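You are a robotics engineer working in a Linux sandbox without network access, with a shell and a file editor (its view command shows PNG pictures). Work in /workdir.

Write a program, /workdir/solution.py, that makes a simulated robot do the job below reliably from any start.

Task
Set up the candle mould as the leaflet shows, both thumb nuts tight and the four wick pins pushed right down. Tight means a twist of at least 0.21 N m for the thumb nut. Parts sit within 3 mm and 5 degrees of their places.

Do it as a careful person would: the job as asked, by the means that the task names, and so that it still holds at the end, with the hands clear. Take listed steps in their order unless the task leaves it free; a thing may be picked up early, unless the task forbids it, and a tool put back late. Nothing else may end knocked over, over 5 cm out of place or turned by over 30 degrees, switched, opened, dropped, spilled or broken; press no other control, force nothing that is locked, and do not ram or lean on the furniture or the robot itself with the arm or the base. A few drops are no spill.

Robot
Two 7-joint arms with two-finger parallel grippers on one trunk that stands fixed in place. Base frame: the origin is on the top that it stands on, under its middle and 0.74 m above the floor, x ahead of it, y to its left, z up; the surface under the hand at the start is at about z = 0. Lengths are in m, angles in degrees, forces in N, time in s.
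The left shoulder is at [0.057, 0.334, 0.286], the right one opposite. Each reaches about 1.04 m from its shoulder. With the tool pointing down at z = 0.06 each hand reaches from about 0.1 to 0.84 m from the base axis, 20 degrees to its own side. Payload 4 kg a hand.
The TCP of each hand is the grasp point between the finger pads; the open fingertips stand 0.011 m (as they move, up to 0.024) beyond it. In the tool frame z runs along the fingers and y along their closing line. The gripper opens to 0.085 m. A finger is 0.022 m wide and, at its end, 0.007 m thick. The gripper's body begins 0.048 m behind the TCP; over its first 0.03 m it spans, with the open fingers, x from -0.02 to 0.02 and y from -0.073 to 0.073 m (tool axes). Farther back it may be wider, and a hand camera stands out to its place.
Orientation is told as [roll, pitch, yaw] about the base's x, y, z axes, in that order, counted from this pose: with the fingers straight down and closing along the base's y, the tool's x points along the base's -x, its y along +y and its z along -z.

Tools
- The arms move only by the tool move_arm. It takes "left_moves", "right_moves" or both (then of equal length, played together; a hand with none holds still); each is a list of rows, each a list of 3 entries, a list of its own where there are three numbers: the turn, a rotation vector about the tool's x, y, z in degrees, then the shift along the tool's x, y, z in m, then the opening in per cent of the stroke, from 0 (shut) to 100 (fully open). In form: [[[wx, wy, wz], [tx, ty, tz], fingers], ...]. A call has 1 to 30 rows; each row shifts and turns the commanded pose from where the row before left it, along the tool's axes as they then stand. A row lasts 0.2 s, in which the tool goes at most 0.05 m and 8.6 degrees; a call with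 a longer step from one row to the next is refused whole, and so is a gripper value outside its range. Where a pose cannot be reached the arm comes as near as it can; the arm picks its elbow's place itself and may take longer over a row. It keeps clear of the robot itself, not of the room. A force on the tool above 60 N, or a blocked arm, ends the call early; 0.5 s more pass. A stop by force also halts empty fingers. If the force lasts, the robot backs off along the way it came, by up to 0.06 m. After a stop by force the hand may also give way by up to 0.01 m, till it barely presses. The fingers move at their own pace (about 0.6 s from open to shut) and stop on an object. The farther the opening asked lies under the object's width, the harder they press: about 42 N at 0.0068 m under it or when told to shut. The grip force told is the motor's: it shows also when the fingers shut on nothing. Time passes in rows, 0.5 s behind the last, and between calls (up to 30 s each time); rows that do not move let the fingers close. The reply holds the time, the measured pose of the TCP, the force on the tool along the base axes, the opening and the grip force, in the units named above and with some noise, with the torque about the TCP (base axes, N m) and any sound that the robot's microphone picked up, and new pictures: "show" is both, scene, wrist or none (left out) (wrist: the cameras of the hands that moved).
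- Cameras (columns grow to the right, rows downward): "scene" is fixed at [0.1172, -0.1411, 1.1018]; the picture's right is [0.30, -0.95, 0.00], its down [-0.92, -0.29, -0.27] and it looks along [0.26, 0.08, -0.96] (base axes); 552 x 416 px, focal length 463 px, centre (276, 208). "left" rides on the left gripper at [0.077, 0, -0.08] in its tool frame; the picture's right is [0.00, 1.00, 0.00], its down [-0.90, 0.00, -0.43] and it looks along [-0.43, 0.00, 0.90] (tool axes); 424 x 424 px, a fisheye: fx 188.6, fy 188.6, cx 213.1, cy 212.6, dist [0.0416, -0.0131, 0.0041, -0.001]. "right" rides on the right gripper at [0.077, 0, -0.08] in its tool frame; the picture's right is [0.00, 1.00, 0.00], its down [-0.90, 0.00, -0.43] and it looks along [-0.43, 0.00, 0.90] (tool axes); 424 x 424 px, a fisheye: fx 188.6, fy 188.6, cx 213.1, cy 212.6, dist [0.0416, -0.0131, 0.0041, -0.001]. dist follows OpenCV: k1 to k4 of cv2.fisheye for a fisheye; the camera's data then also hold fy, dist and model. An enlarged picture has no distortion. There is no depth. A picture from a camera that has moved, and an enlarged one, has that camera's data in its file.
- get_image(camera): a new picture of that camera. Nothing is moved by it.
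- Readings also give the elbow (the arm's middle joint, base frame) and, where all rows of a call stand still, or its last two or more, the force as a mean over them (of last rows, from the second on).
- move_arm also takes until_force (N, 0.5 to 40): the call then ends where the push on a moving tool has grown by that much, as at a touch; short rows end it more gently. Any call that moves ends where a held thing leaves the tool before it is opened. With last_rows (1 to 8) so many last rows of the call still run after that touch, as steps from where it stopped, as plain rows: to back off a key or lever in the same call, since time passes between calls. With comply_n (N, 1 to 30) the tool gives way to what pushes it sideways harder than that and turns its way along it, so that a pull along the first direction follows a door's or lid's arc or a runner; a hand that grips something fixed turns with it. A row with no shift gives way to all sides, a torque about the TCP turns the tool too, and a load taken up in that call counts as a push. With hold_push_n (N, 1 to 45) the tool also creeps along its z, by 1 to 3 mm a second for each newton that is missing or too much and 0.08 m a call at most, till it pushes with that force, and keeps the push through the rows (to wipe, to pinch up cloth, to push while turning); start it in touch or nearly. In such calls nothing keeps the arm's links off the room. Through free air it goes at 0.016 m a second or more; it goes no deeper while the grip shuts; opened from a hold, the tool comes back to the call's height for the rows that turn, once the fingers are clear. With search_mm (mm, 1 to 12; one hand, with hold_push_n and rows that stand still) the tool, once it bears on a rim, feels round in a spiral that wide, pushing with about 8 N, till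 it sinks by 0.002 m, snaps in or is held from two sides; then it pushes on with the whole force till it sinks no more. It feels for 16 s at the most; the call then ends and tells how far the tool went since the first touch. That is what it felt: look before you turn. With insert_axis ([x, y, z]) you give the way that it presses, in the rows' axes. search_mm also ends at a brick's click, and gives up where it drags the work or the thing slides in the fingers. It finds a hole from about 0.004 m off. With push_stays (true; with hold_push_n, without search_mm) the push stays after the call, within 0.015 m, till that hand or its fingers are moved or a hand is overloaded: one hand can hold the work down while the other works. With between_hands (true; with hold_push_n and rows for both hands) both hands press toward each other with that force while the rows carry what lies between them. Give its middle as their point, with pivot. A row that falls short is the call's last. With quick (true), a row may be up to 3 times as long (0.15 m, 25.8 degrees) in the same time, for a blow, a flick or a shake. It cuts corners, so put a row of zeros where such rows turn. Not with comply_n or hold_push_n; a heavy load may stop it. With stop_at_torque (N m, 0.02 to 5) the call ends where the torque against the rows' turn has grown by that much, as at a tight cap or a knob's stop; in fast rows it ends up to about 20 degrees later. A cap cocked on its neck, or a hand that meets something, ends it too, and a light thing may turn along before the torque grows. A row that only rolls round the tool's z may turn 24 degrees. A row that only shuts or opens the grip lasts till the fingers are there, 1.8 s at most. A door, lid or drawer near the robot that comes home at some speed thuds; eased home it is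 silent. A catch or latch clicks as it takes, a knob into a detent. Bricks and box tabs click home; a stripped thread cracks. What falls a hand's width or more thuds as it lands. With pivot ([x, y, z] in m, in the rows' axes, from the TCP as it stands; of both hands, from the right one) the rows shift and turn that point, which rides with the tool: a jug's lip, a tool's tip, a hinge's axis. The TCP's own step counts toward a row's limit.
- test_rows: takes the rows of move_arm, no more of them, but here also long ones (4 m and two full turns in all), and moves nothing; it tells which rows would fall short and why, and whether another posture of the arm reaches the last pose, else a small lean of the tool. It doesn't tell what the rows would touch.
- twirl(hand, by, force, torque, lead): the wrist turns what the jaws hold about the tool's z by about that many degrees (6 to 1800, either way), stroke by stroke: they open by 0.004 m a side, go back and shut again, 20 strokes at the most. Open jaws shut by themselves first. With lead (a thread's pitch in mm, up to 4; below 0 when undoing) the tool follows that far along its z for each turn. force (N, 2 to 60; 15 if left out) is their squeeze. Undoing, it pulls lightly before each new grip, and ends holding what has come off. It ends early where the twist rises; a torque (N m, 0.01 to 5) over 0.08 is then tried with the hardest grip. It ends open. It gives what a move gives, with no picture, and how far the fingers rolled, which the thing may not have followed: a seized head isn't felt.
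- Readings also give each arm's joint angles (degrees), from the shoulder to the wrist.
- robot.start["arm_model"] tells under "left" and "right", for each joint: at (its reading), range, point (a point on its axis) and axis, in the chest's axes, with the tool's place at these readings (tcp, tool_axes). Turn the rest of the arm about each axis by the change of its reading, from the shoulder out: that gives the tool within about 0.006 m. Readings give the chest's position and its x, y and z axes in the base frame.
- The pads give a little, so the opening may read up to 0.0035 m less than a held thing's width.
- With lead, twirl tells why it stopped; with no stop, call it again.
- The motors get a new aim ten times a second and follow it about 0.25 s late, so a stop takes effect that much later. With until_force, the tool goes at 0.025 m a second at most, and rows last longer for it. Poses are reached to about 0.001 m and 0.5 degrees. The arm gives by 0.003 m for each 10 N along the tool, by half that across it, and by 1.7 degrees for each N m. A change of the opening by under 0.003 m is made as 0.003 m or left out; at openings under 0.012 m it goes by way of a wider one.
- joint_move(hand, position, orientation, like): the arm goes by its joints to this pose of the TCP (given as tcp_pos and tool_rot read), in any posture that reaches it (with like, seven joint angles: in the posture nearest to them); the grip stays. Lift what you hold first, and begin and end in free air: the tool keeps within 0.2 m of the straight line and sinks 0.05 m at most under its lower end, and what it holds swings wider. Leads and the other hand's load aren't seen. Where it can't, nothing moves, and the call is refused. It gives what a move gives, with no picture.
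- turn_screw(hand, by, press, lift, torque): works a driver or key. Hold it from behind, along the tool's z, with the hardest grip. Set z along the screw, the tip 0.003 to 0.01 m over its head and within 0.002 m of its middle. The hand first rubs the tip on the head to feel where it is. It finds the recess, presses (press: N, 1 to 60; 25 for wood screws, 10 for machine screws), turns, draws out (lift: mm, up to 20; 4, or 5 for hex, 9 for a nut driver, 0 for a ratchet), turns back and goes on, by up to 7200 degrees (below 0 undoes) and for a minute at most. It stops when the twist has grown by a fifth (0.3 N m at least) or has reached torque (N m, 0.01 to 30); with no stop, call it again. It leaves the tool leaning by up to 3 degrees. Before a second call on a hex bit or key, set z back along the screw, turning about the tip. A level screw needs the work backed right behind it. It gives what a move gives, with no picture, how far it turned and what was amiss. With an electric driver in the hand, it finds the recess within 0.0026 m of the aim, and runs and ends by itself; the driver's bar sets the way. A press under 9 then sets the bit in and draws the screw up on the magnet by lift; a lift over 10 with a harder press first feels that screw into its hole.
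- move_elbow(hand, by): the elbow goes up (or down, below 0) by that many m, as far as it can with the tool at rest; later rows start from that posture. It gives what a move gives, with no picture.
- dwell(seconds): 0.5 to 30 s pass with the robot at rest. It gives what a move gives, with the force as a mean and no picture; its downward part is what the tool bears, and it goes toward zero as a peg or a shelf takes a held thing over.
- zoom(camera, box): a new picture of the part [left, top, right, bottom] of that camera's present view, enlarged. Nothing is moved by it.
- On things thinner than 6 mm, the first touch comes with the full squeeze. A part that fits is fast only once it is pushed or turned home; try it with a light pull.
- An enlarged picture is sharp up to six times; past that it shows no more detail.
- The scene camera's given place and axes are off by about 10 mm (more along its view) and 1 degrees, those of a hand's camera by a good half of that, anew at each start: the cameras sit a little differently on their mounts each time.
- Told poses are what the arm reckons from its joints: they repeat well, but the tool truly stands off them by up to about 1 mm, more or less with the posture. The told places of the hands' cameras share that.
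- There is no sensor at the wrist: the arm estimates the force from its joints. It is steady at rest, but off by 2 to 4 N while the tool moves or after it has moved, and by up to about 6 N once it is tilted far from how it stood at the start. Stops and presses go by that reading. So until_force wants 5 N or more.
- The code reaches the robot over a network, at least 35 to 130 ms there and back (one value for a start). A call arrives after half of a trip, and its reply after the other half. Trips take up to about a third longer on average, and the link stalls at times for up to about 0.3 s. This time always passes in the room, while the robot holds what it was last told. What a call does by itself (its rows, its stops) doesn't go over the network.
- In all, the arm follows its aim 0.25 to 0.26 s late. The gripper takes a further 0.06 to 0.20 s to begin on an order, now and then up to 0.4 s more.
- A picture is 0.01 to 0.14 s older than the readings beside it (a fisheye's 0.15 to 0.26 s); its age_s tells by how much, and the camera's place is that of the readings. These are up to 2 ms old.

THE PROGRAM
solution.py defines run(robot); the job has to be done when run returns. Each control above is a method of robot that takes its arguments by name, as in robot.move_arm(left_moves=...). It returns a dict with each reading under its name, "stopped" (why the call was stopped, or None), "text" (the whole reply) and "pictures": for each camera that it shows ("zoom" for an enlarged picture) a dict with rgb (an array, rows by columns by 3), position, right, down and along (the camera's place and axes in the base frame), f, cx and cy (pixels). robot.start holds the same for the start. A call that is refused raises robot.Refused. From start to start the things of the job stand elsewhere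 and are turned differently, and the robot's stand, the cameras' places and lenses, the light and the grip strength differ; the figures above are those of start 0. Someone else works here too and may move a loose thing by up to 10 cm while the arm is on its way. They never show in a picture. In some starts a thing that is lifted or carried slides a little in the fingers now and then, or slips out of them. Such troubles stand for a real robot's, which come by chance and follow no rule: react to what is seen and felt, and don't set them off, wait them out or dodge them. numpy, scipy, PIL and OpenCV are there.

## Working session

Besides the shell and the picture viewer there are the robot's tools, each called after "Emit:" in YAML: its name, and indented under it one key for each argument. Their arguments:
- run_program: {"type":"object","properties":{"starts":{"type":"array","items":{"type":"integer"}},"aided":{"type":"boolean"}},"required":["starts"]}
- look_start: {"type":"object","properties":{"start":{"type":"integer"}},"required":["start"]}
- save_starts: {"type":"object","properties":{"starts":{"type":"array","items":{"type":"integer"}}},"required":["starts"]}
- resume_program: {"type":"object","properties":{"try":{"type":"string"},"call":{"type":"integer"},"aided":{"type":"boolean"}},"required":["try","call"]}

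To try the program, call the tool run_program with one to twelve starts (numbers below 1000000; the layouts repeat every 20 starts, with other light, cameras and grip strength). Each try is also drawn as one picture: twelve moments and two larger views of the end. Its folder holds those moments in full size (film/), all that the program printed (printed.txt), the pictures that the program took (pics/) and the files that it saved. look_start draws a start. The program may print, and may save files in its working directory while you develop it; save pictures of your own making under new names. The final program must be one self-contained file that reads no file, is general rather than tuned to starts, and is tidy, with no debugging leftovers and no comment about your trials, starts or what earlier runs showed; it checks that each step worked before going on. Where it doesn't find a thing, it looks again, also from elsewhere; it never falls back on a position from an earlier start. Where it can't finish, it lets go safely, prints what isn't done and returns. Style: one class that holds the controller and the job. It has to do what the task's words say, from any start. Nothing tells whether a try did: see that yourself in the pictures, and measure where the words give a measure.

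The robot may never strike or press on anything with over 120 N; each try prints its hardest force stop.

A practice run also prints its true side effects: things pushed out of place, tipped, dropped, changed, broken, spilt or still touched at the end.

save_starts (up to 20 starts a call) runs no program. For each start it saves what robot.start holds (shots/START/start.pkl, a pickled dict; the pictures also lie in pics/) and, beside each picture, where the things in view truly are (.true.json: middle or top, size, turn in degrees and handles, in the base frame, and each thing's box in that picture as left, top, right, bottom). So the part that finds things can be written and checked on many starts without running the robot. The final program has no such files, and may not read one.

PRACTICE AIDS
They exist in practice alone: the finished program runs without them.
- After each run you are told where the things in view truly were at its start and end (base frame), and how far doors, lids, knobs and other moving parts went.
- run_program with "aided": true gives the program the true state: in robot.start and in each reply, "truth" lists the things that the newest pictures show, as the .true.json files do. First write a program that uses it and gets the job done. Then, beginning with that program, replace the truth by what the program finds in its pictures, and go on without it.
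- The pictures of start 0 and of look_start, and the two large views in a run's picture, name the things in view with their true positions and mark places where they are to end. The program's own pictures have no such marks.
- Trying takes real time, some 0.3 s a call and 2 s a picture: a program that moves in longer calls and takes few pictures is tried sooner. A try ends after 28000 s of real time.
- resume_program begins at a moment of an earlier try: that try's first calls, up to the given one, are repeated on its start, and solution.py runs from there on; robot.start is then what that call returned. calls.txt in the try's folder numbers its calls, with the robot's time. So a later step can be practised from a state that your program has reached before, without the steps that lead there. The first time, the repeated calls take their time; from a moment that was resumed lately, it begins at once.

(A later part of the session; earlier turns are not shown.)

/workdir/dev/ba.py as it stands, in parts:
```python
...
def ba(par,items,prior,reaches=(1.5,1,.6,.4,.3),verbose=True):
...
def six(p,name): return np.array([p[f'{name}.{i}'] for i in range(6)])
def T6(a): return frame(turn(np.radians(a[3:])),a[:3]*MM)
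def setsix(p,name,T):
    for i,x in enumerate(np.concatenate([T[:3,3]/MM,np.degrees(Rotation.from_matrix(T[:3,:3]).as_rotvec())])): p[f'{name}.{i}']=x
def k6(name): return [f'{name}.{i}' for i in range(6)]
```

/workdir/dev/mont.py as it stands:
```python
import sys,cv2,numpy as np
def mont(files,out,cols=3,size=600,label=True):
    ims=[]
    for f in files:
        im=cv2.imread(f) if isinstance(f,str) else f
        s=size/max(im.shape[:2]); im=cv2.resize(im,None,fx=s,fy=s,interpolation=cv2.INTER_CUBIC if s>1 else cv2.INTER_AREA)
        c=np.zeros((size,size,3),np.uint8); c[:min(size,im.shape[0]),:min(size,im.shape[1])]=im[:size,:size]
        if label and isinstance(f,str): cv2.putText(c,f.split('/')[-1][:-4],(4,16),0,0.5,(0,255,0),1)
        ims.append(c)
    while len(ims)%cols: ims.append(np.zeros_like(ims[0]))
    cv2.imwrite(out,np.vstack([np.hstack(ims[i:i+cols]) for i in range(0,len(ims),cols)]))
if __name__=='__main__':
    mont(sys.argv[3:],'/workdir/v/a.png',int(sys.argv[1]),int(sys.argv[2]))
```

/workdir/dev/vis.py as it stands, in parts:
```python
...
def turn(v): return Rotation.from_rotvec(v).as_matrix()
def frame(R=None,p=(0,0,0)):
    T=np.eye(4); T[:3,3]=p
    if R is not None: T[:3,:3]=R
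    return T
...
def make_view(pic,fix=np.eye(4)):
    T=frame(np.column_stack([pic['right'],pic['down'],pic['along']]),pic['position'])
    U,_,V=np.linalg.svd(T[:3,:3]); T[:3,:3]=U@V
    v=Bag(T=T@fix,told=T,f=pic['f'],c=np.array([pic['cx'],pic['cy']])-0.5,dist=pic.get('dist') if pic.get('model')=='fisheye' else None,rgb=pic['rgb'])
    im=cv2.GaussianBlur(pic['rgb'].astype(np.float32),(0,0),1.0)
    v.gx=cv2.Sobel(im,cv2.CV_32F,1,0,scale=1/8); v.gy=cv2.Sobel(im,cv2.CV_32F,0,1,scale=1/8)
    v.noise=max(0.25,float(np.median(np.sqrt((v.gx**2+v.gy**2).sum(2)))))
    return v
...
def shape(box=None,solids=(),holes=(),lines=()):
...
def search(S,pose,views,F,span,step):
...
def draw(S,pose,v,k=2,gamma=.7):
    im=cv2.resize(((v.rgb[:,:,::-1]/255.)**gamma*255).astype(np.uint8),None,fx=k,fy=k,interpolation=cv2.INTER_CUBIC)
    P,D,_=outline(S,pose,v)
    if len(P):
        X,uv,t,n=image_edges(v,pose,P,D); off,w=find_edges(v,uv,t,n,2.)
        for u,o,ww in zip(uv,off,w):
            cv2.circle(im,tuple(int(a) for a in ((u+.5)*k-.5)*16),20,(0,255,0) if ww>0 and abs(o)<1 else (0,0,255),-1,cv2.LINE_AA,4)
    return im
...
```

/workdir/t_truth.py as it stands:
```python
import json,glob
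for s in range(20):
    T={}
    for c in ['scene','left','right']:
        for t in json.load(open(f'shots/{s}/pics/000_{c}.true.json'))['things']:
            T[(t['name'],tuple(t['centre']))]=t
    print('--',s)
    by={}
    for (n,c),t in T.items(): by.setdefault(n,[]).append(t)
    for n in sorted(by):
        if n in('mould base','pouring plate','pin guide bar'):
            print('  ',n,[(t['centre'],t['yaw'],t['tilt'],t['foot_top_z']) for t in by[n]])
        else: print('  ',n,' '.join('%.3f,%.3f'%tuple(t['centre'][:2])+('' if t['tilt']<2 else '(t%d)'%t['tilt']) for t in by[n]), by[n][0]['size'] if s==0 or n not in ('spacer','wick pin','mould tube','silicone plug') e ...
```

View /workdir/v/a.png

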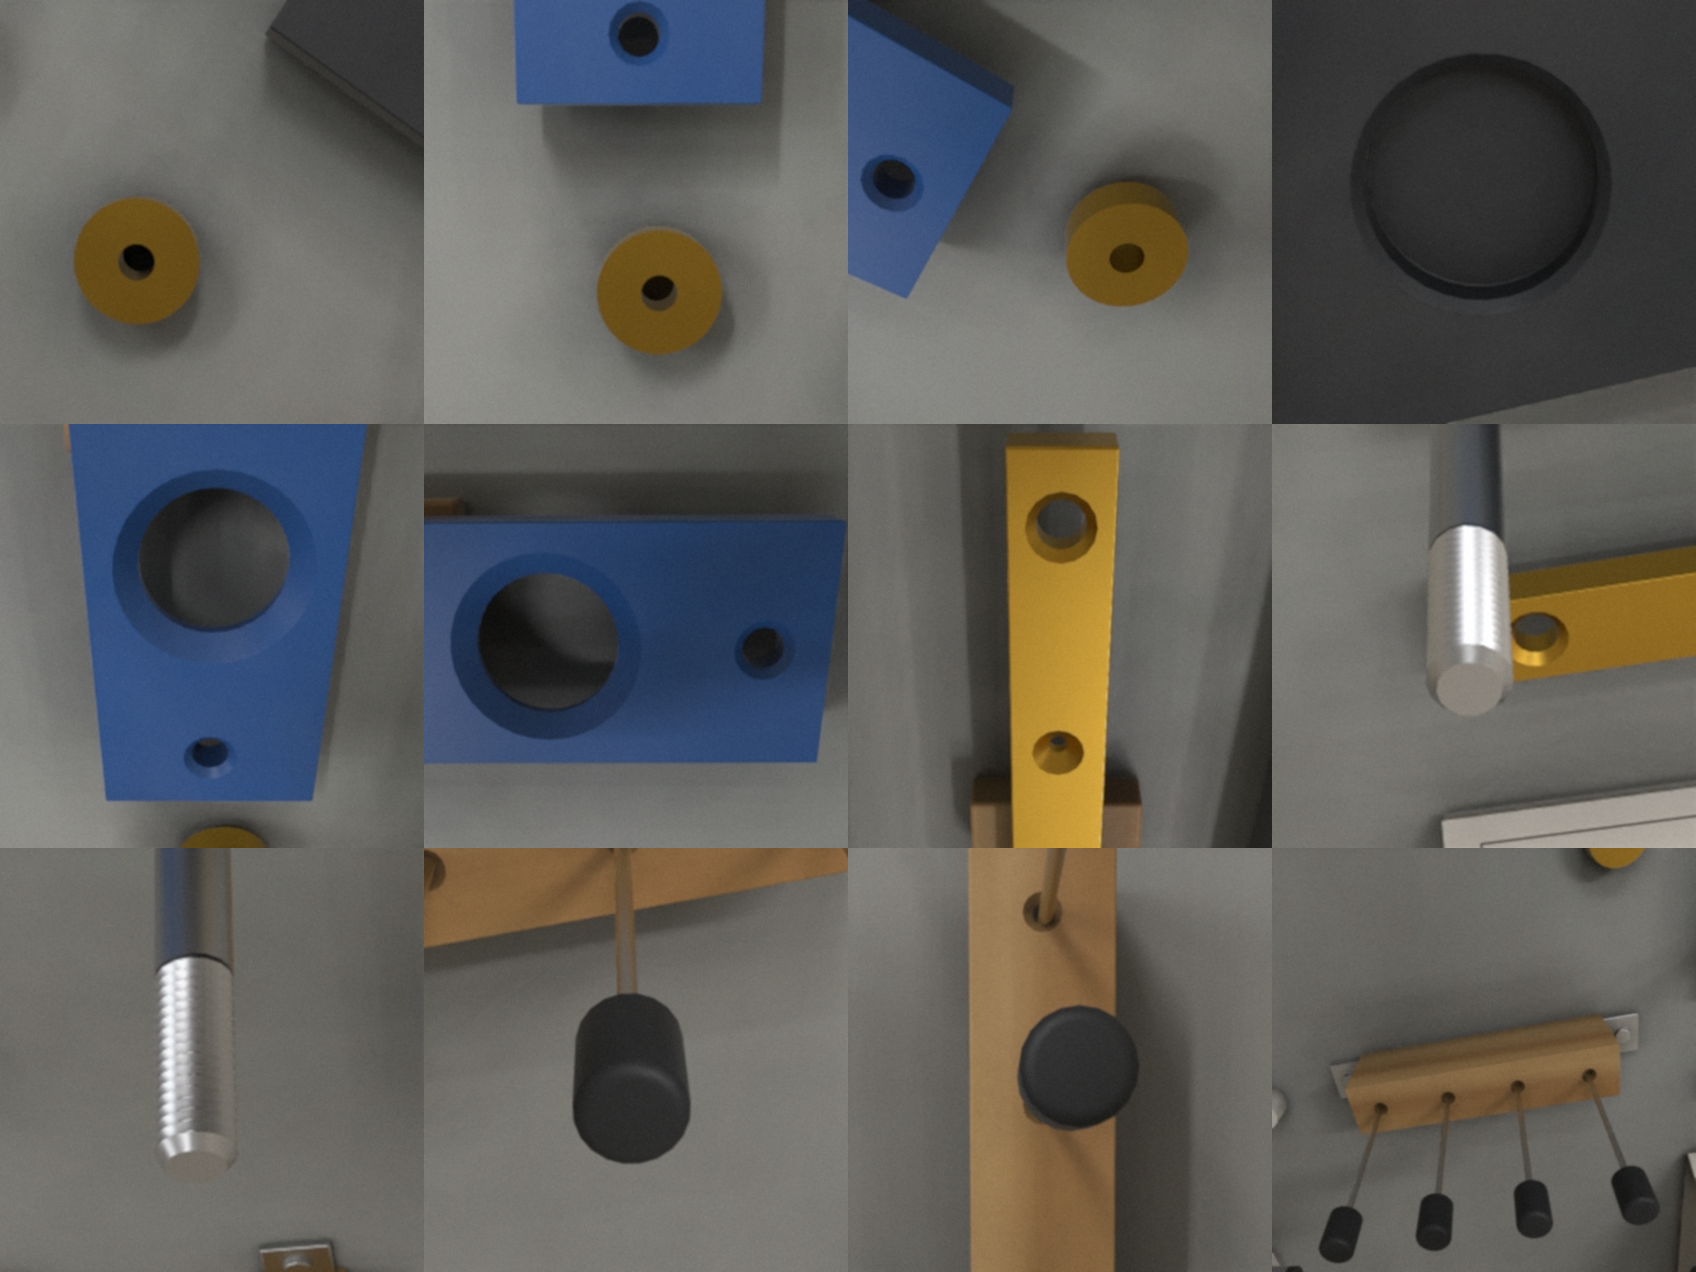

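View /workdir/v/b.png

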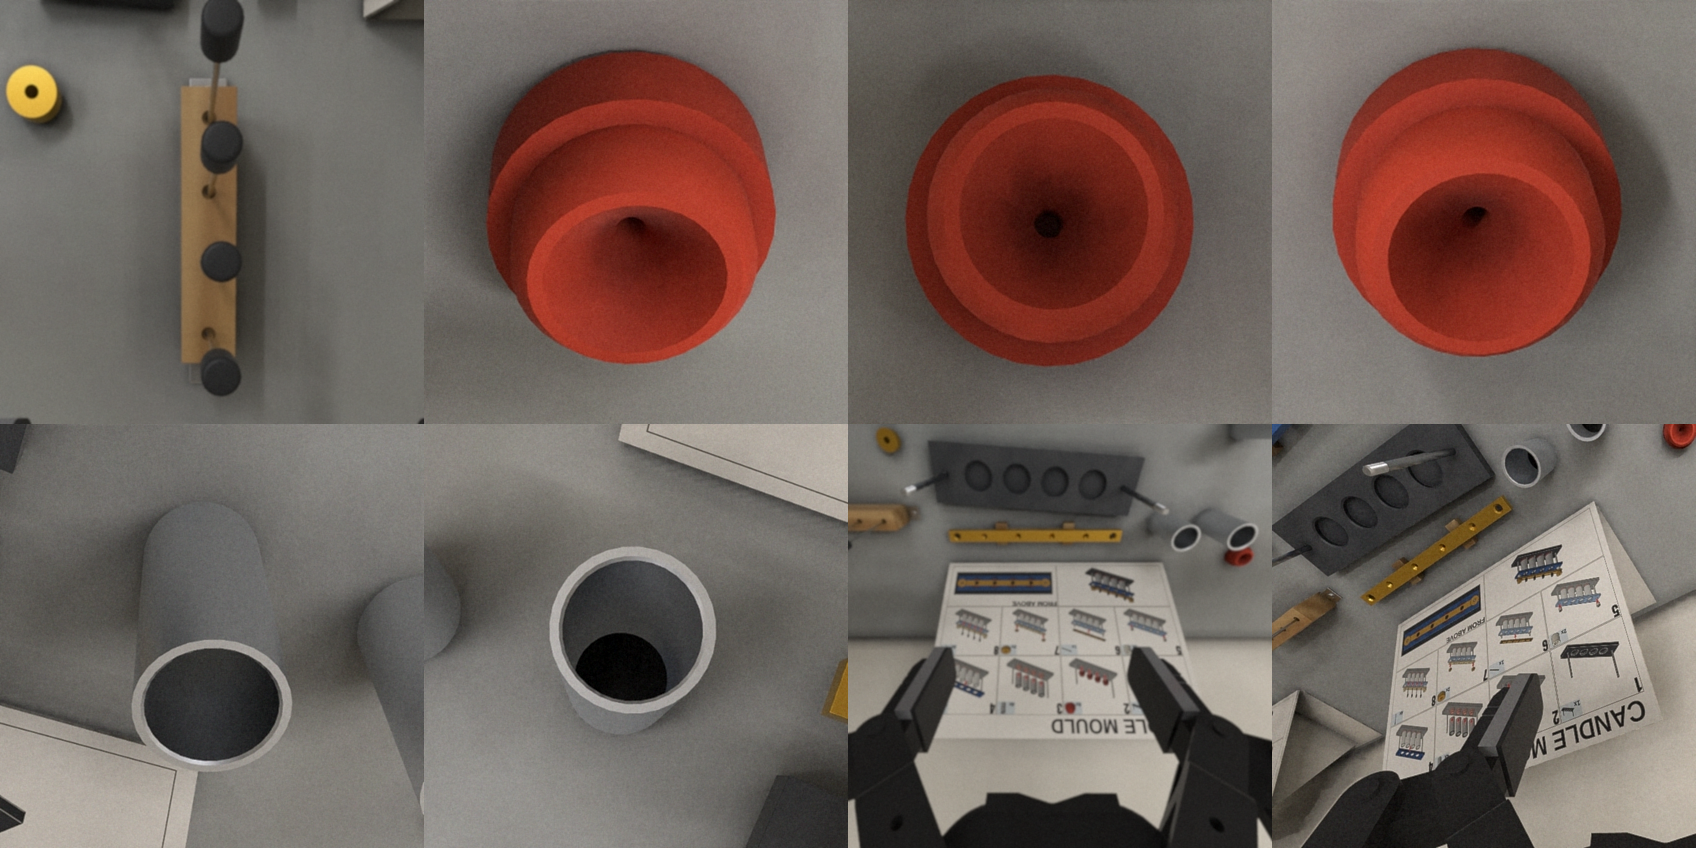

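```bash
cd /workdir; python - <<'E'
import pickle,json
st=pickle.load(open('shots/14/start.pkl','rb'))
import glob
seen={}
for f in glob.glob('shots/14/pics/*.true.json')+glob.glob('shots/14/*.true.json'):
    for t in json.load(open(f)) if isinstance(json.load(open(f)),list) else json.load(open(f)).get('things',[]):
        print({k:v for k,v in t.items() if k!='box'})
    print()
    
E
cat runs/006_start14/solution.py | tail -50
```

```text
{'name': 'mould base', 'centre': [0.388, -0.049, 0.083], 'size': [0.32, 0.085, 0.166], 'yaw': 86.0, 'tilt': 0, 'foot_top_z': [0.0, 0.167]}
{'name': 'silicone plug', 'centre': [0.186, 0.076, 0.013], 'size': [0.04, 0.04, 0.026], 'yaw': 60.0, 'tilt': 0, 'foot_top_z': [0.0, 0.026]}
{'name': 'mould tube', 'centre': [0.453, 0.255, 0.045], 'size': [0.04, 0.04, 0.09], 'yaw': -154.0, 'tilt': 0, 'foot_top_z': [0.0, 0.09]}
{'name': 'wick pin', 'centre': [0.441, -0.292, 0.084], 'size': [0.014, 0.014, 0.155], 'yaw': -90.0, 'tilt': 1, 'foot_top_z': [0.006, 0.161]}
{'name': 'silicone plug', 'centre': [0.151, 0.248, 0.013], 'size': [0.04, 0.04, 0.026], 'yaw': -56.0, 'tilt': 0, 'foot_top_z': [0.0, 0.026]}
{'name': 'mould tube', 'centre': [0.314, 0.253, 0.045], 'size': [0.04, 0.04, 0.09], 'yaw': -87.0, 'tilt': 0, 'foot_top_z': [0.0, 0.09]}
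{'name': 'wick pin', 'centre': [0.441, -0.331, 0.084], 'size': [0.014, 0.014, 0.155], 'yaw': -90.0, 'tilt': 1, 'foot_top_z': [0.006, 0.161]}
{'name': 'silicone plug', 'centre': [0.112, 0.014, 0.013], 'size': [0.04, 0.04, 0.026], 'yaw': -48.0, 'tilt': 0, 'foot_top_z': [0.0, 0.026]}
{'name': 'mould tube', 'centre': [0.455, 0.172, 0.045], 'size': [0.04, 0.04, 0.09], 'yaw': -64.0, 'tilt': 0, 'foot_top_z': [0.0, 0.09]}
{'name': 'wick pin', 'centre': [0.441, -0.37, 0.084], 'size': [0.014, 0.014, 0.155], 'yaw': -90.0, 'tilt': 1, 'foot_top_z': [0.006, 0.161]}
{'name': 'silicone plug', 'centre': [0.517, 0.338, 0.013], 'size': [0.04, 0.04, 0.026], 'yaw': -85.0, 'tilt': 0, 'foot_top_z': [0.0, 0.026]}
{'name': 'mould tube', 'centre': [0.236, 0.356, 0.045], 'size': [0.04, 0.04, 0.09], 'yaw': 95.0, 'tilt': 0, 'foot_top_z': [0.0, 0.09]}
{'name': 'wick pin', 'centre': [0.441, -0.409, 0.084], 'size': [0.014, 0.014, 0.155], 'yaw': -90.0, 'tilt': 1, 'foot_top_z': [0.006, 0.161]}
{'name': 'pouring plate', 'centre': [0.255, -0.05, 0.019], 'size': [0.305, 0.054, 0.013], 'yaw': -90.0, 'tilt': 0, 'foot_top_z': [0.012, 0.025]}
{'name': 'pin guide bar', 'centre': [0.475, -0.05, 0.017], 'size': [0.305, 0.02, 0.01], 'yaw': -90.0, 'tilt': 0, 'foot_top_z': [0.012, 0.022]}
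{'name': 'spacer', 'centre': [0.447, -0.495, 0.01], 'size': [0.02, 0.02, 0.02], 'yaw': -56.0, 'tilt': 0, 'foot_top_z': [0.0, 0.02]}

{'name': 'mould base', 'centre': [0.388, -0.049, 0.083], 'size': [0.32, 0.085, 0.166], 'yaw': 86.0, 'tilt': 0, 'foot_top_z': [0.0, 0.167]}
{'name': 'silicone plug', 'centre': [0.186, 0.076, 0.013], 'size': [0.04, 0.04, 0.026], 'yaw': 60.0, 'tilt': 0, 'foot_top_z': [0.0, 0.026]}
{'name': 'mould tube', 'centre': [0.453, 0.255, 0.045], 'size': [0.04, 0.04, 0.09], 'yaw': -154.0, 'tilt': 0, 'foot_top_z': [0.0, 0.09]}
{'name': 'wick pin', 'centre': [0.441, -0.292, 0.084], 'size': [0.014, 0.014, 0.155], 'yaw': -90.0, 'tilt': 1, 'foot_top_z': [0.006, 0.161]}
{'name': 'silicone plug', 'centre': [0.151, 0.248, 0.013], 'size': [0.04, 0.04, 0.026], 'yaw': -56.0, 'tilt': 0, 'foot_top_z': [0.0, 0.026]}
{'name': 'mould tube', 'centre': [0.314, 0.253, 0.045], 'size': [0.04, 0.04, 0.09], 'yaw': -87.0, 'tilt': 0, 'foot_top_z': [0.0, 0.09]}
{'name': 'wick pin', 'centre': [0.441, -0.331, 0.084], 'size': [0.014, 0.014, 0.155], 'yaw': -90.0, 'tilt': 1, 'foot_top_z': [0.006, 0.161]}
{'name': 'silicone plug', 'centre': [0.112, 0.014, 0.013], 'size': [0.04, 0.04, 0.026], 'yaw': -48.0, 'tilt': 0, 'foot_top_z': [0.0, 0.026]}
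{'name': 'mould tube', 'centre': [0.455, 0.172, 0.045], 'size': [0.04, 0.04, 0.09], 'yaw': -64.0, 'tilt': 0, 'foot_top_z': [0.0, 0.09]}
{'name': 'wick pin', 'centre': [0.441, -0.37, 0.084], 'size': [0.014, 0.014, 0.155], 'yaw': -90.0, 'tilt': 1, 'foot_top_z': [0.006, 0.161]}
{'name': 'silicone plug', 'centre': [0.517, 0.338, 0.013], 'size': [0.04, 0.04, 0.026], 'yaw': -85.0, 'tilt': 0, 'foot_top_z': [0.0, 0.026]}
{'name': 'mould tube', 'centre': [0.236, 0.356, 0.045], 'size': [0.04, 0.04, 0.09], 'yaw': 95.0, 'tilt': 0, 'foot_top_z': [0.0, 0.09]}
{'name': 'wick pin', 'centre': [0.441, -0.409, 0.084], 'size': [0.014, 0.014, 0.155], 'yaw': -90.0, 'tilt': 1, 'foot_top_z': [0.006, 0.161]}
{'name': 'pouring plate', 'centre': [0.255, -0.05, 0.019], 'size': [0.305, 0.054, 0.013], 'yaw': -90.0, 'tilt': 0, 'foot_top_z': [0.012, 0.025]}
{'name': 'pin guide bar', 'centre': [0.475, -0.05, 0.017], 'size': [0.305, 0.02, 0.01], 'yaw': -90.0, 'tilt': 0, 'foot_top_z': [0.012, 0.022]}
{'name': 'spacer', 'centre': [0.447, -0.495, 0.01], 'size': [0.02, 0.02, 0.02], 'yaw': -56.0, 'tilt': 0, 'foot_top_z': [0.0, 0.02]}

{'name': 'mould base', 'centre': [0.388, -0.049, 0.083], 'size': [0.32, 0.085, 0.166], 'yaw': 86.0, 'tilt': 0, 'foot_top_z': [0.0, 0.167]}
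{'name': 'silicone plug', 'centre': [0.186, 0.076, 0.013], 'size': [0.04, 0.04, 0.026], 'yaw': 60.0, 'tilt': 0, 'foot_top_z': [0.0, 0.026]}
{'name': 'mould tube', 'centre': [0.453, 0.255, 0.045], 'size': [0.04, 0.04, 0.09], 'yaw': -154.0, 'tilt': 0, 'foot_top_z': [0.0, 0.09]}
{'name': 'wick pin', 'centre': [0.441, -0.292, 0.084], 'size': [0.014, 0.014, 0.155], 'yaw': -90.0, 'tilt': 1, 'foot_top_z': [0.006, 0.161]}
{'name': 'silicone plug', 'centre': [0.151, 0.248, 0.013], 'size': [0.04, 0.04, 0.026], 'yaw': -56.0, 'tilt': 0, 'foot_top_z': [0.0, 0.026]}
{'name': 'mould tube', 'centre': [0.314, 0.253, 0.045], 'size': [0.04, 0.04, 0.09], 'yaw': -87.0, 'tilt': 0, 'foot_top_z': [0.0, 0.09]}
{'name': 'wick pin', 'centre': [0.441, -0.331, 0.084], 'size': [0.014, 0.014, 0.155], 'yaw': -90.0, 'tilt': 1, 'foot_top_z': [0.006, 0.161]}
{'name': 'silicone plug', 'centre': [0.112, 0.014, 0.013], 'size': [0.04, 0.04, 0.026], 'yaw': -48.0, 'tilt': 0, 'foot_top_z': [0.0, 0.026]}
{'name': 'mould tube', 'centre': [0.455, 0.172, 0.045], 'size': [0.04, 0.04, 0.09], 'yaw': -64.0, 'tilt': 0, 'foot_top_z': [0.0, 0.09]}
{'name': 'wick pin', 'centre': [0.441, -0.37, 0.084], 'size': [0.014, 0.014, 0.155], 'yaw': -90.0, 'tilt': 1, 'foot_top_z': [0.006, 0.161]}
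{'name': 'silicone plug', 'centre': [0.517, 0.338, 0.013], 'size': [0.04, 0.04, 0.026], 'yaw': -85.0, 'tilt': 0, 'foot_top_z': [0.0, 0.026]}
{'name': 'mould tube', 'centre': [0.236, 0.356, 0.045], 'size': [0.04, 0.04, 0.09], 'yaw': 95.0, 'tilt': 0, 'foot_top_z': [0.0, 0.09]}
{'name': 'wick pin', 'centre': [0.441, -0.409, 0.084], 'size': [0.014, 0.014, 0.155], 'yaw': -90.0, 'tilt': 1, 'foot_top_z': [0.006, 0.161]}
{'name': 'pouring plate', 'centre': [0.255, -0.05, 0.019], 'size': [0.305, 0.054, 0.013], 'yaw': -90.0, 'tilt': 0, 'foot_top_z': [0.012, 0.025]}
{'name': 'pin guide bar', 'centre': [0.475, -0.05, 0.017], 'size': [0.305, 0.02, 0.01], 'yaw': -90.0, 'tilt': 0, 'foot_top_z': [0.012, 0.022]}
{'name': 'spacer', 'centre': [0.447, -0.495, 0.01], 'size': [0.02, 0.02, 0.02], 'yaw': -56.0, 'tilt': 0, 'foot_top_z': [0.0, 0.02]}

        return r
    def fingers(s,a,w):
        s.grip[a]=float(np.clip(w/.085*100,0,100)); return s.move(a,s.aim[a],rest=0)
    def eye(s,a):
        L=s.lens[a]; return Bag(T=s.tool(a)@CAMERA@s.fix[a],f=L['f'],c=np.array([L['cx'],L['cy']])-.5,dist=L['dist'])
    def zoom(s,a,P,pad=.006,name=None):
        P=np.atleast_2d(P); e=s.eye(a); uv=project(e,P); m=pad*e.f/np.linalg.norm(P-e.T[:3,3],axis=1).min()
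        lo,hi=uv.min(0)-m,uv.max(0)+m; c=(lo+hi)/2; r=max((hi-lo).max()/2,20)
        box=np.clip(np.round(np.concatenate([c-r,c+r])),0,424).astype(int).tolist()
        pic=s.robot.zoom(camera=a,box=box)['pictures']['zoom']
        if name: pickle.dump((pic,{k:v for k,v in s.now.items() if k not in('pictures','arm_model')},s.fix[a]),open(name+'.pkl','wb'))
        return make_view(pic,s.fix[a])
    def calibrate(s,a):
        T=s.tool(a); w=s.now[a+'_width']*1000; S=pads(w,.4,11,1.55,6.63,37.4,.05)
        vs=[s.zoom(a,apply(T,S.edges[S.edges[:,1]*k>0,:3]*MM),.011,name=f'cal{a}{k}') for k in(-1,1)]
        p=search(S,T,vs,frame(vs[0].T[:3,:3],T[:3,3]),[.014,.014,.014,0,0,0],[.001,.001,.002,1,1,1])
        r=fit(S,p,vs,T,[.01,.01,.01,.02,.02,.02],(1.2,.8,.5,.3,.3),prior=T)
        s.fix[a]=inv(vs[0].told)@T@inv(r.pose)@vs[0].T
        print('cal',a,np.round(r.d[:3]*1000,2),np.round(np.degrees(r.d[3:]),2),r.match,r.rms)
    def see(s,a,P,dist,yaw,tilt,up=10):
        R=attitude(yaw,tilt); d=R@CAMERA[:3,:3]@[0,-np.sin(np.radians(up)),np.cos(np.radians(up))]
        return frame(R,np.array(P)-d*dist-R@CAMERA[:3,3])
def truth(s,name): return [t for t in s.robot.start['truth'] if t['name']==name]
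def run(robot):
    s=C(robot)
    def J(a,p,yaw=0,tilt=0): s.jump(a,frame(attitude(yaw,tilt),p))
    def shot(a,P,r,name,views):
        for k,(dist,yaw,tilt) in enumerate(views):
            T=s.see(a,P,dist,yaw,tilt); U=T.copy(); U[2,3]=0.22
            try:
                s.jump(a,U); s.move(a,T,rest=3); s.zoom(a,P,r,f'{name}{k}'); s.move(a,U,rest=0)
            except Exception as e: print('fail',name,k,repr(e))
    J('left',[0.35,0.55,0.3],60); 
    s.call('dwell',seconds=0.5); print(s.now['left_tcp_pos'],s.now['left_tool_rot'])
    s.calibrate('left')
    J('right',[0.35,-0.1,0.3],-60); s.call('dwell',seconds=0.5); s.calibrate('right')
    shot('right',[0.345,-0.25,0.005],0.05,'nutA',[(0.25,-60,10)])
    shot('right',[0.255,-0.23,0.005],0.05,'nutB',[(0.25,-90,10),(0.17,-150,-15)])
    shot('right',[0.388,-0.139,0.02],0.035,'recess',[(0.17,-20,-15)])
    shot('right',[0.255,-0.16,0.02],0.045,'plate',[(0.17,-90,-15),(0.17,-180,0)])
    shot('right',[0.475,-0.165,0.02],0.04,'bar',[(0.2,-270,-10)])
    shot('right',[0.38,-0.186,0.155],0.02,'rod',[(0.15,-10,-20),(0.15,-100,-40)])
    shot('right',[0.441,-0.331,0.15],0.025,'pin',[(0.15,-10,-10),(0.15,-90,20)])
    shot('right',[0.441,-0.35,0.03],0.11,'rack',[(0.3,-10,-10),(0.3,-90,20)])
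    J('right',[0.42,-0.05,0.36],0,-10); s.call('dwell',seconds=0.5); s.zoom('right',[0.6,-0.03,0.1],0.27,'leaf0')
    J('right',[0.35,-0.45,0.3],-60)
    shot('left',[0.517,0.338,0.013],0.028,'plug',[(0.16,20,-20),(0.16,120,20),(0.16,250,-10)])
    shot('left',[0.455,0.172,0.06],0.055,'tube',[(0.2,20,-15),(0.2,200,25)])
    J('left',[0.55,0.25,0.36],-30,-10); s.call('dwell',seconds=0.5); s.zoom('left',[0.62,0.05,0.1],0.22,'leaf1')
    J('left',[0.55,0.15,0.36],270,0); s.call('dwell',seconds=0.5); s.zoom('left',[0.62,0.05,0.1],0.22,'leaf2')
```

```bash
cd /workdir; cat > dev/t3.py <<'E'
import sys,pickle,glob; sys.path.insert(0,'/workdir/dev')
from ba import *
from mont import mont
np.set_printoptions(precision=2,suppress=True,linewidth=170)
D='/workdir/runs/006_start14/'
def L(n):
    pic,last,fix=pickle.load(open(D+n+'.pkl','rb')); return make_view(pic,fix),fix
def hit(v,uv,z):
    d=v.T[:3,:3]@np.append((np.array(uv)-v.c)/v.f,1); return v.T[:3,3]+d*(z-v.T[2,3])/d[2]
def do(name,files,par,fn,xyz,free=(0,1),reaches=(1.5,1,.7,.5,.3),yaw=0):
    items=[];K=list(par); par=dict(par)
    for i,f in enumerate(files):
        v,fix=L(f); P=frame(turn([0,0,np.radians(yaw)]),xyz)
        P=search(fn(par),P,[v],P,[.004,.004,0,0,0,0],[.0005,.0005,1,1,1,1]); o=f'o{i}'; setsix(par,o,P)
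        items.append((K+k6(o),lambda p,o=o,fix=fix:(fn(p),T6(six(p,o)),fix),v))
    par,sd=ba(par,items,lambda k:(3. if int(k[-1]) in free else .05) if '.' in k else 3.,reaches,False)
    print(name,{k:(round(float(par[k]),2),round(float(sd[k]),2)) for k in K})
    for i in range(len(files)): print('  ',six(par,f'o{i}'))
    out=[]
    for it in items:
        S,P,fx=it[1](par); it[2].T=it[2].told@fx; out.append(draw(S,P,it[2]))
    return out
ims=[]
ims+=do('plug',['plug0','plug1','plug2'],dict(r=20,h1=11,r1=16.3,h2=18,r2=14,h=26,r3=12.3,r4=1.8,h4=10),lambda p:shape(None,[(0,[(0,p['r']),(p['h1'],p['r']),(p['h1']+.01,p['r1']),(p['h'],p['r2'])])],[(0,[(p['h4'],p['r4']),(p['h'],p['r3'])])]),[.517,.338,0])
ims+=do('tube',['tube0','tube1'],dict(r=20,h=90,ri=17),lambda p:shape(None,[(0,[(0,p['r']),(p['h'],p['r'])])],[(0,[(0,p['ri']),(p['h'],p['ri'])])]),[.455,.172,0])
v,_=L('nutB0'); c=hit(v,(235,291),.015); print(c)
ims+=do('nut',['nutB0','nutB1'],dict(r=15,h=15,ri=4.2),lambda p:shape(None,[(0,[(0,p['r']),(p['h'],p['r'])])],[(0,[(0,p['ri']),(p['h'],p['ri'])])]),[c[0],c[1],0],reaches=(3,2,1.5,1,.7,.5))
ims+=do('pin',['pin0','pin1'],dict(r=7,h0=135,h1=153.5,rs=1.5),lambda p:shape(None,[(0,[(55,p['rs']),(p['h0']-.01,p['rs']),(p['h0'],p['r']),(p['h1'],p['r'])])],[]),[.441,-.331,0.006],free=(0,1,3,4),reaches=(3,2,1.5,1,.7,.5))
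mont(ims,'/workdir/v/a.png',3,560)
E
python dev/t3.py
```

```text
plug {'r': (19.9, 0.04), 'h1': (12.71, 0.19), 'r1': (16.45, 0.05), 'h2': (18.0, 3.0), 'r2': (14.11, 0.04), 'h': (24.76, 0.17), 'r3': (12.08, 0.03), 'r4': (2.01, 0.08), 'h4': (12.44, 0.28)}
   [518.24 337.31  -0.    -0.01  -0.01   0.  ]
   [517.92 338.32  -0.01  -0.    -0.     0.  ]
   [515.91 338.     0.01   0.01   0.01  -0.  ]
tube {'r': (20.02, 0.08), 'h': (88.18, 0.44), 'ri': (16.91, 0.07)}
   [455.18 171.24   0.    -0.02  -0.01   0.  ]
   [454.97 173.55  -0.     0.01  -0.01   0.  ]
[ 0.26 -0.25  0.02]
nut {'r': (15.17, 0.07), 'h': (11.78, 0.35), 'ri': (4.31, 0.07)}
   [ 261.13 -246.8    -0.      0.     -0.      0.  ]
   [ 260.04 -248.09    0.     -0.      0.     -0.  ]
pin {'r': (6.84, 0.1), 'h0': (136.12, 1.93), 'h1': (154.38, 1.87), 'rs': (1.47, 0.05)}
   [ 439.82 -331.96    6.      0.44    0.56    0.  ]
   [ 440.5  -332.26    6.      0.      1.      0.  ]
```

View /workdir/v/a.png

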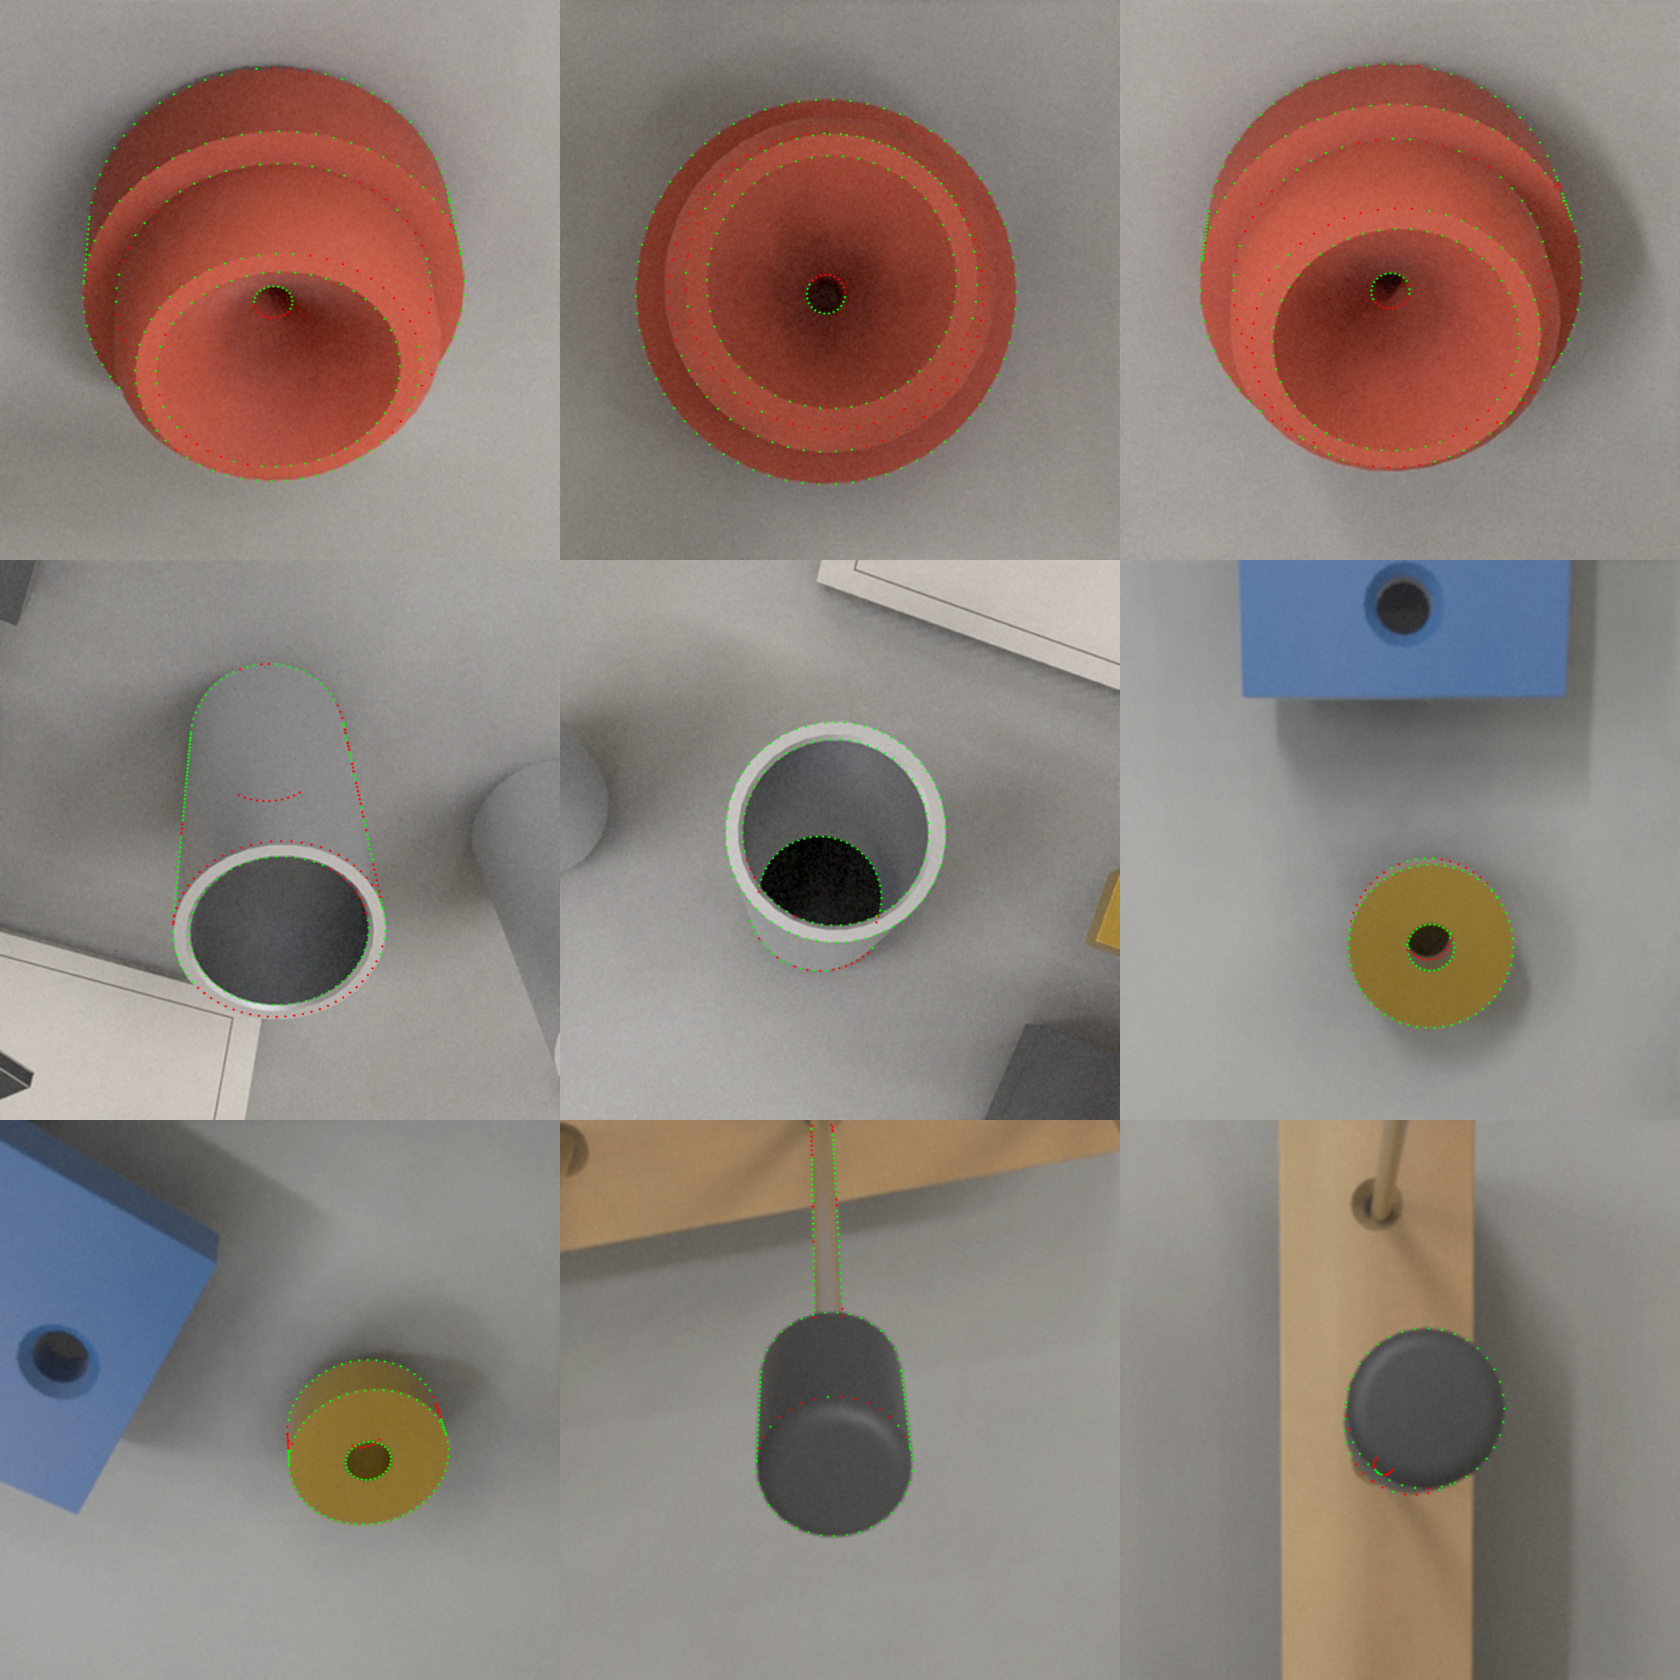

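```bash
cd /workdir
python t_truth.py | cut -c1-260 | head -100
```

```text
-- 0
   mould base [([0.385, -0.04, 0.083], -89.0, 0, [0.0, 0.167])]
   mould tube 0.264,0.100 0.398,0.214 0.573,0.207 0.302,0.265 [0.04, 0.04, 0.09]
   pin guide bar [([0.475, -0.05, 0.017], -90.0, 0, [0.012, 0.022])]
   pouring plate [([0.19, -0.206, 0.007], -89.0, 0, [0.0, 0.013])]
   silicone plug 0.203,0.024 0.200,0.194 0.232,0.360 0.385,0.374 [0.04, 0.04, 0.026]
   spacer 0.338,-0.231 [0.02, 0.02, 0.02]
   wick pin 0.441,-0.292 0.441,-0.331 0.442,-0.370 0.442,-0.409 [0.014, 0.014, 0.155]
-- 1
   mould base [([0.387, -0.062, 0.083], -88.0, 0, [0.0, 0.167])]
   mould tube 0.273,0.217 0.387,0.207 0.484,0.234 0.267,0.135 
   pin guide bar [([0.475, -0.05, 0.017], -90.0, 0, [0.012, 0.022])]
   pouring plate [([0.207, -0.092, 0.014], -56.0, 16, [0.0, 0.027])]
   silicone plug 0.383,0.383 0.394,0.318 0.312,0.312 0.052,0.115 
   spacer 0.387,-0.348 
   wick pin 0.441,-0.292 0.441,-0.331 0.442,-0.370 0.442,-0.409 
-- 2
   mould base [([0.394, 0.028, 0.083], -93.0, 0, [0.0, 0.167])]
   mould tube 0.378,0.291 0.150,0.164 0.461,0.402 0.484,0.277 
   pin guide bar [([0.475, 0.05, 0.017], -90.0, 0, [0.012, 0.022])]
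   pouring plate [([0.097, -0.072, 0.007], 88.0, 0, [0.0, 0.013])]
   silicone plug 0.207,0.250 0.206,0.400 0.578,0.295 0.308,0.414 
   spacer 0.217,-0.058 
   wick pin 0.441,-0.192 0.441,-0.231 0.441,-0.270 0.442,-0.309 
-- 3
   mould base [([0.395, -0.078, 0.083], -88.0, 0, [0.0, 0.167])]
   mould tube 0.127,0.144 0.417,0.291 0.506,0.165 0.506,0.316 
   pin guide bar [([0.475, -0.05, 0.017], -90.0, 0, [0.012, 0.022])]
   pouring plate [([0.275, -0.098, 0.019], -88.0, 0, [0.012, 0.025])]
   silicone plug 0.350,0.121 0.149,0.223 0.171,0.028 0.230,0.127 
   spacer 0.260,-0.476 
   wick pin 0.441,-0.292 0.441,-0.331 0.442,-0.370 0.442,-0.409 
-- 4
   mould base [([0.275, 0.022, 0.083], 81.0, 0, [0.0, 0.167])]
   mould tube 0.325,0.374 0.166,0.359 0.158,0.216 0.239,0.397 
   pin guide bar [([0.375, 0.0, 0.017], -90.0, 0, [0.012, 0.022])]
   pouring plate [([0.155, 0.0, 0.019], -90.0, 0, [0.012, 0.025])]
   silicone plug 0.322,0.308 0.408,0.228 0.101,0.189 0.251,0.263 
   spacer 0.427,-0.319 
   wick pin 0.341,-0.242 0.341,-0.281 0.342,-0.320 0.342,-0.359 
-- 5
   mould base [([0.324, -0.011, 0.083], -84.0, 0, [0.0, 0.167])]
   mould tube 0.377,0.215 0.453,0.274 0.404,0.425 0.305,0.355 
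   pin guide bar [([0.425, 0.0, 0.017], -90.0, 0, [0.012, 0.022])]
   pouring plate [([0.205, 0.0, 0.019], -90.0, 0, [0.012, 0.025])]
   silicone plug 0.084,-0.062 0.154,0.233 0.196,0.343 0.241,0.271 
   spacer 0.183,-0.225 
   wick pin 0.391,-0.242 0.391,-0.281 0.391,-0.320 0.391,-0.359 
-- 6
   mould base [([0.354, 0.138, 0.083], -93.0, 0, [0.0, 0.167])]
   mould tube 0.225,0.407 0.385,0.364 0.373,0.467 0.483,0.336 
   pin guide bar [([0.462, 0.104, 0.017], -93.0, 0, [0.012, 0.022])]
   pouring plate [([0.255, 0.1, 0.019], -90.0, 0, [0.012, 0.025])]
   silicone plug 0.144,0.387 0.274,0.340 0.114,0.229 0.561,0.426 
   spacer 0.209,-0.336 
   wick pin 0.441,-0.142 0.441,-0.181 0.441,-0.220 0.441,-0.259 
-- 7
   mould base [([0.384, -0.069, 0.083], -83.0, 0, [0.0, 0.167])]
   mould tube 0.265,0.091 0.596,0.237 0.328,0.283 0.357,0.215 
   pin guide bar [([0.475, -0.05, 0.017], -90.0, 0, [0.012, 0.022])]
   pouring plate [([0.243, -0.124, 0.018], 104.0, 4, [0.0, 0.036])]
   silicone plug 0.521,0.290 0.299,0.363 0.140,0.206 0.417,0.146 
   spacer 0.512,-0.097 
   wick pin 0.441,-0.292 0.441,-0.331 0.441,-0.370 0.441,-0.409 
-- 8
   mould base [([0.374, 0.082, 0.083], -86.0, 0, [0.0, 0.167])]
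   mould tube 0.598,0.363 0.235,0.405 0.464,0.320 0.316,0.399 
   pin guide bar [([0.466, 0.052, 0.017], -86.0, 0, [0.012, 0.022])]
   pouring plate [([0.22, 0.085, 0.013], 78.0, 14, [0.0, 0.026])]
   silicone plug 0.399,0.471 0.183,0.280 0.380,0.304 0.481,0.452 
   spacer 0.176,-0.303 
   wick pin 0.441,-0.192 0.441,-0.231 0.441,-0.270 0.442,-0.309 
-- 9
   mould base [([0.365, 0.34, 0.083], -89.0, 0, [0.0, 0.167])]
   mould tube 0.220,0.501 0.385,0.706 0.209,0.640 0.566,0.649 
   pin guide bar [([0.474, 0.349, 0.017], -89.0, 0, [0.012, 0.022])]
   pouring plate [([0.076, 0.569, 0.007], 84.0, 0, [0.0, 0.013])]
   silicone plug 0.170,0.420 0.329,0.578 0.440,0.631 0.413,0.544 
   spacer 0.292,0.016 
   wick pin 0.441,0.108 0.441,0.069 0.441,0.030 0.441,-0.009 
-- 10
   mould base [([0.356, 0.035, 0.083], -87.0, 0, [0.0, 0.167])]
   mould tube 0.322,0.267 0.330,0.372 0.565,0.315 0.171,0.329 
   pin guide bar [([0.475, 0.05, 0.017], -90.0, 0, [0.012, 0.022])]
   pouring plate [([0.255, 0.05, 0.019], -90.0, 0, [0.012, 0.025])]
   silicone plug 0.431,0.349 0.184,0.062 0.485,0.420 0.400,0.275 
   spacer 0.164,-0.088 
   wick pin 0.441,-0.192 0.441,-0.231 0.441,-0.270 0.442,-0.309 
-- 11
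   mould base [([0.366, -0.022, 0.083], -89.0, 0, [0.0, 0.167])]
   mould tube 0.527,0.263 0.211,0.358 0.312,0.326 0.398,0.211 
   pin guide bar [([0.475, -0.05, 0.017], -90.0, 0, [0.012, 0.022])]
   pouring plate [([0.201, -0.051, 0.015], 58.0, 3, [0.0, 0.031])]
   silicone plug 0.268,0.232 0.230,0.152 0.397,0.282 0.133,0.193 
   spacer 0.400,-0.306 
   wick pin 0.441,-0.292 0.441,-0.331 0.442,-0.370 0.442,-0.409 
-- 12
   mould base [([0.365, -0.069, 0.083], -85.0, 0, [0.0, 0.167])]
   mould tube 0.410,0.343 0.235,0.147 0.311,0.166 0.057,0.187 
   pin guide bar [([0.475, -0.05, 0.017], -90.0, 0, [0.012, 0.022])]
```

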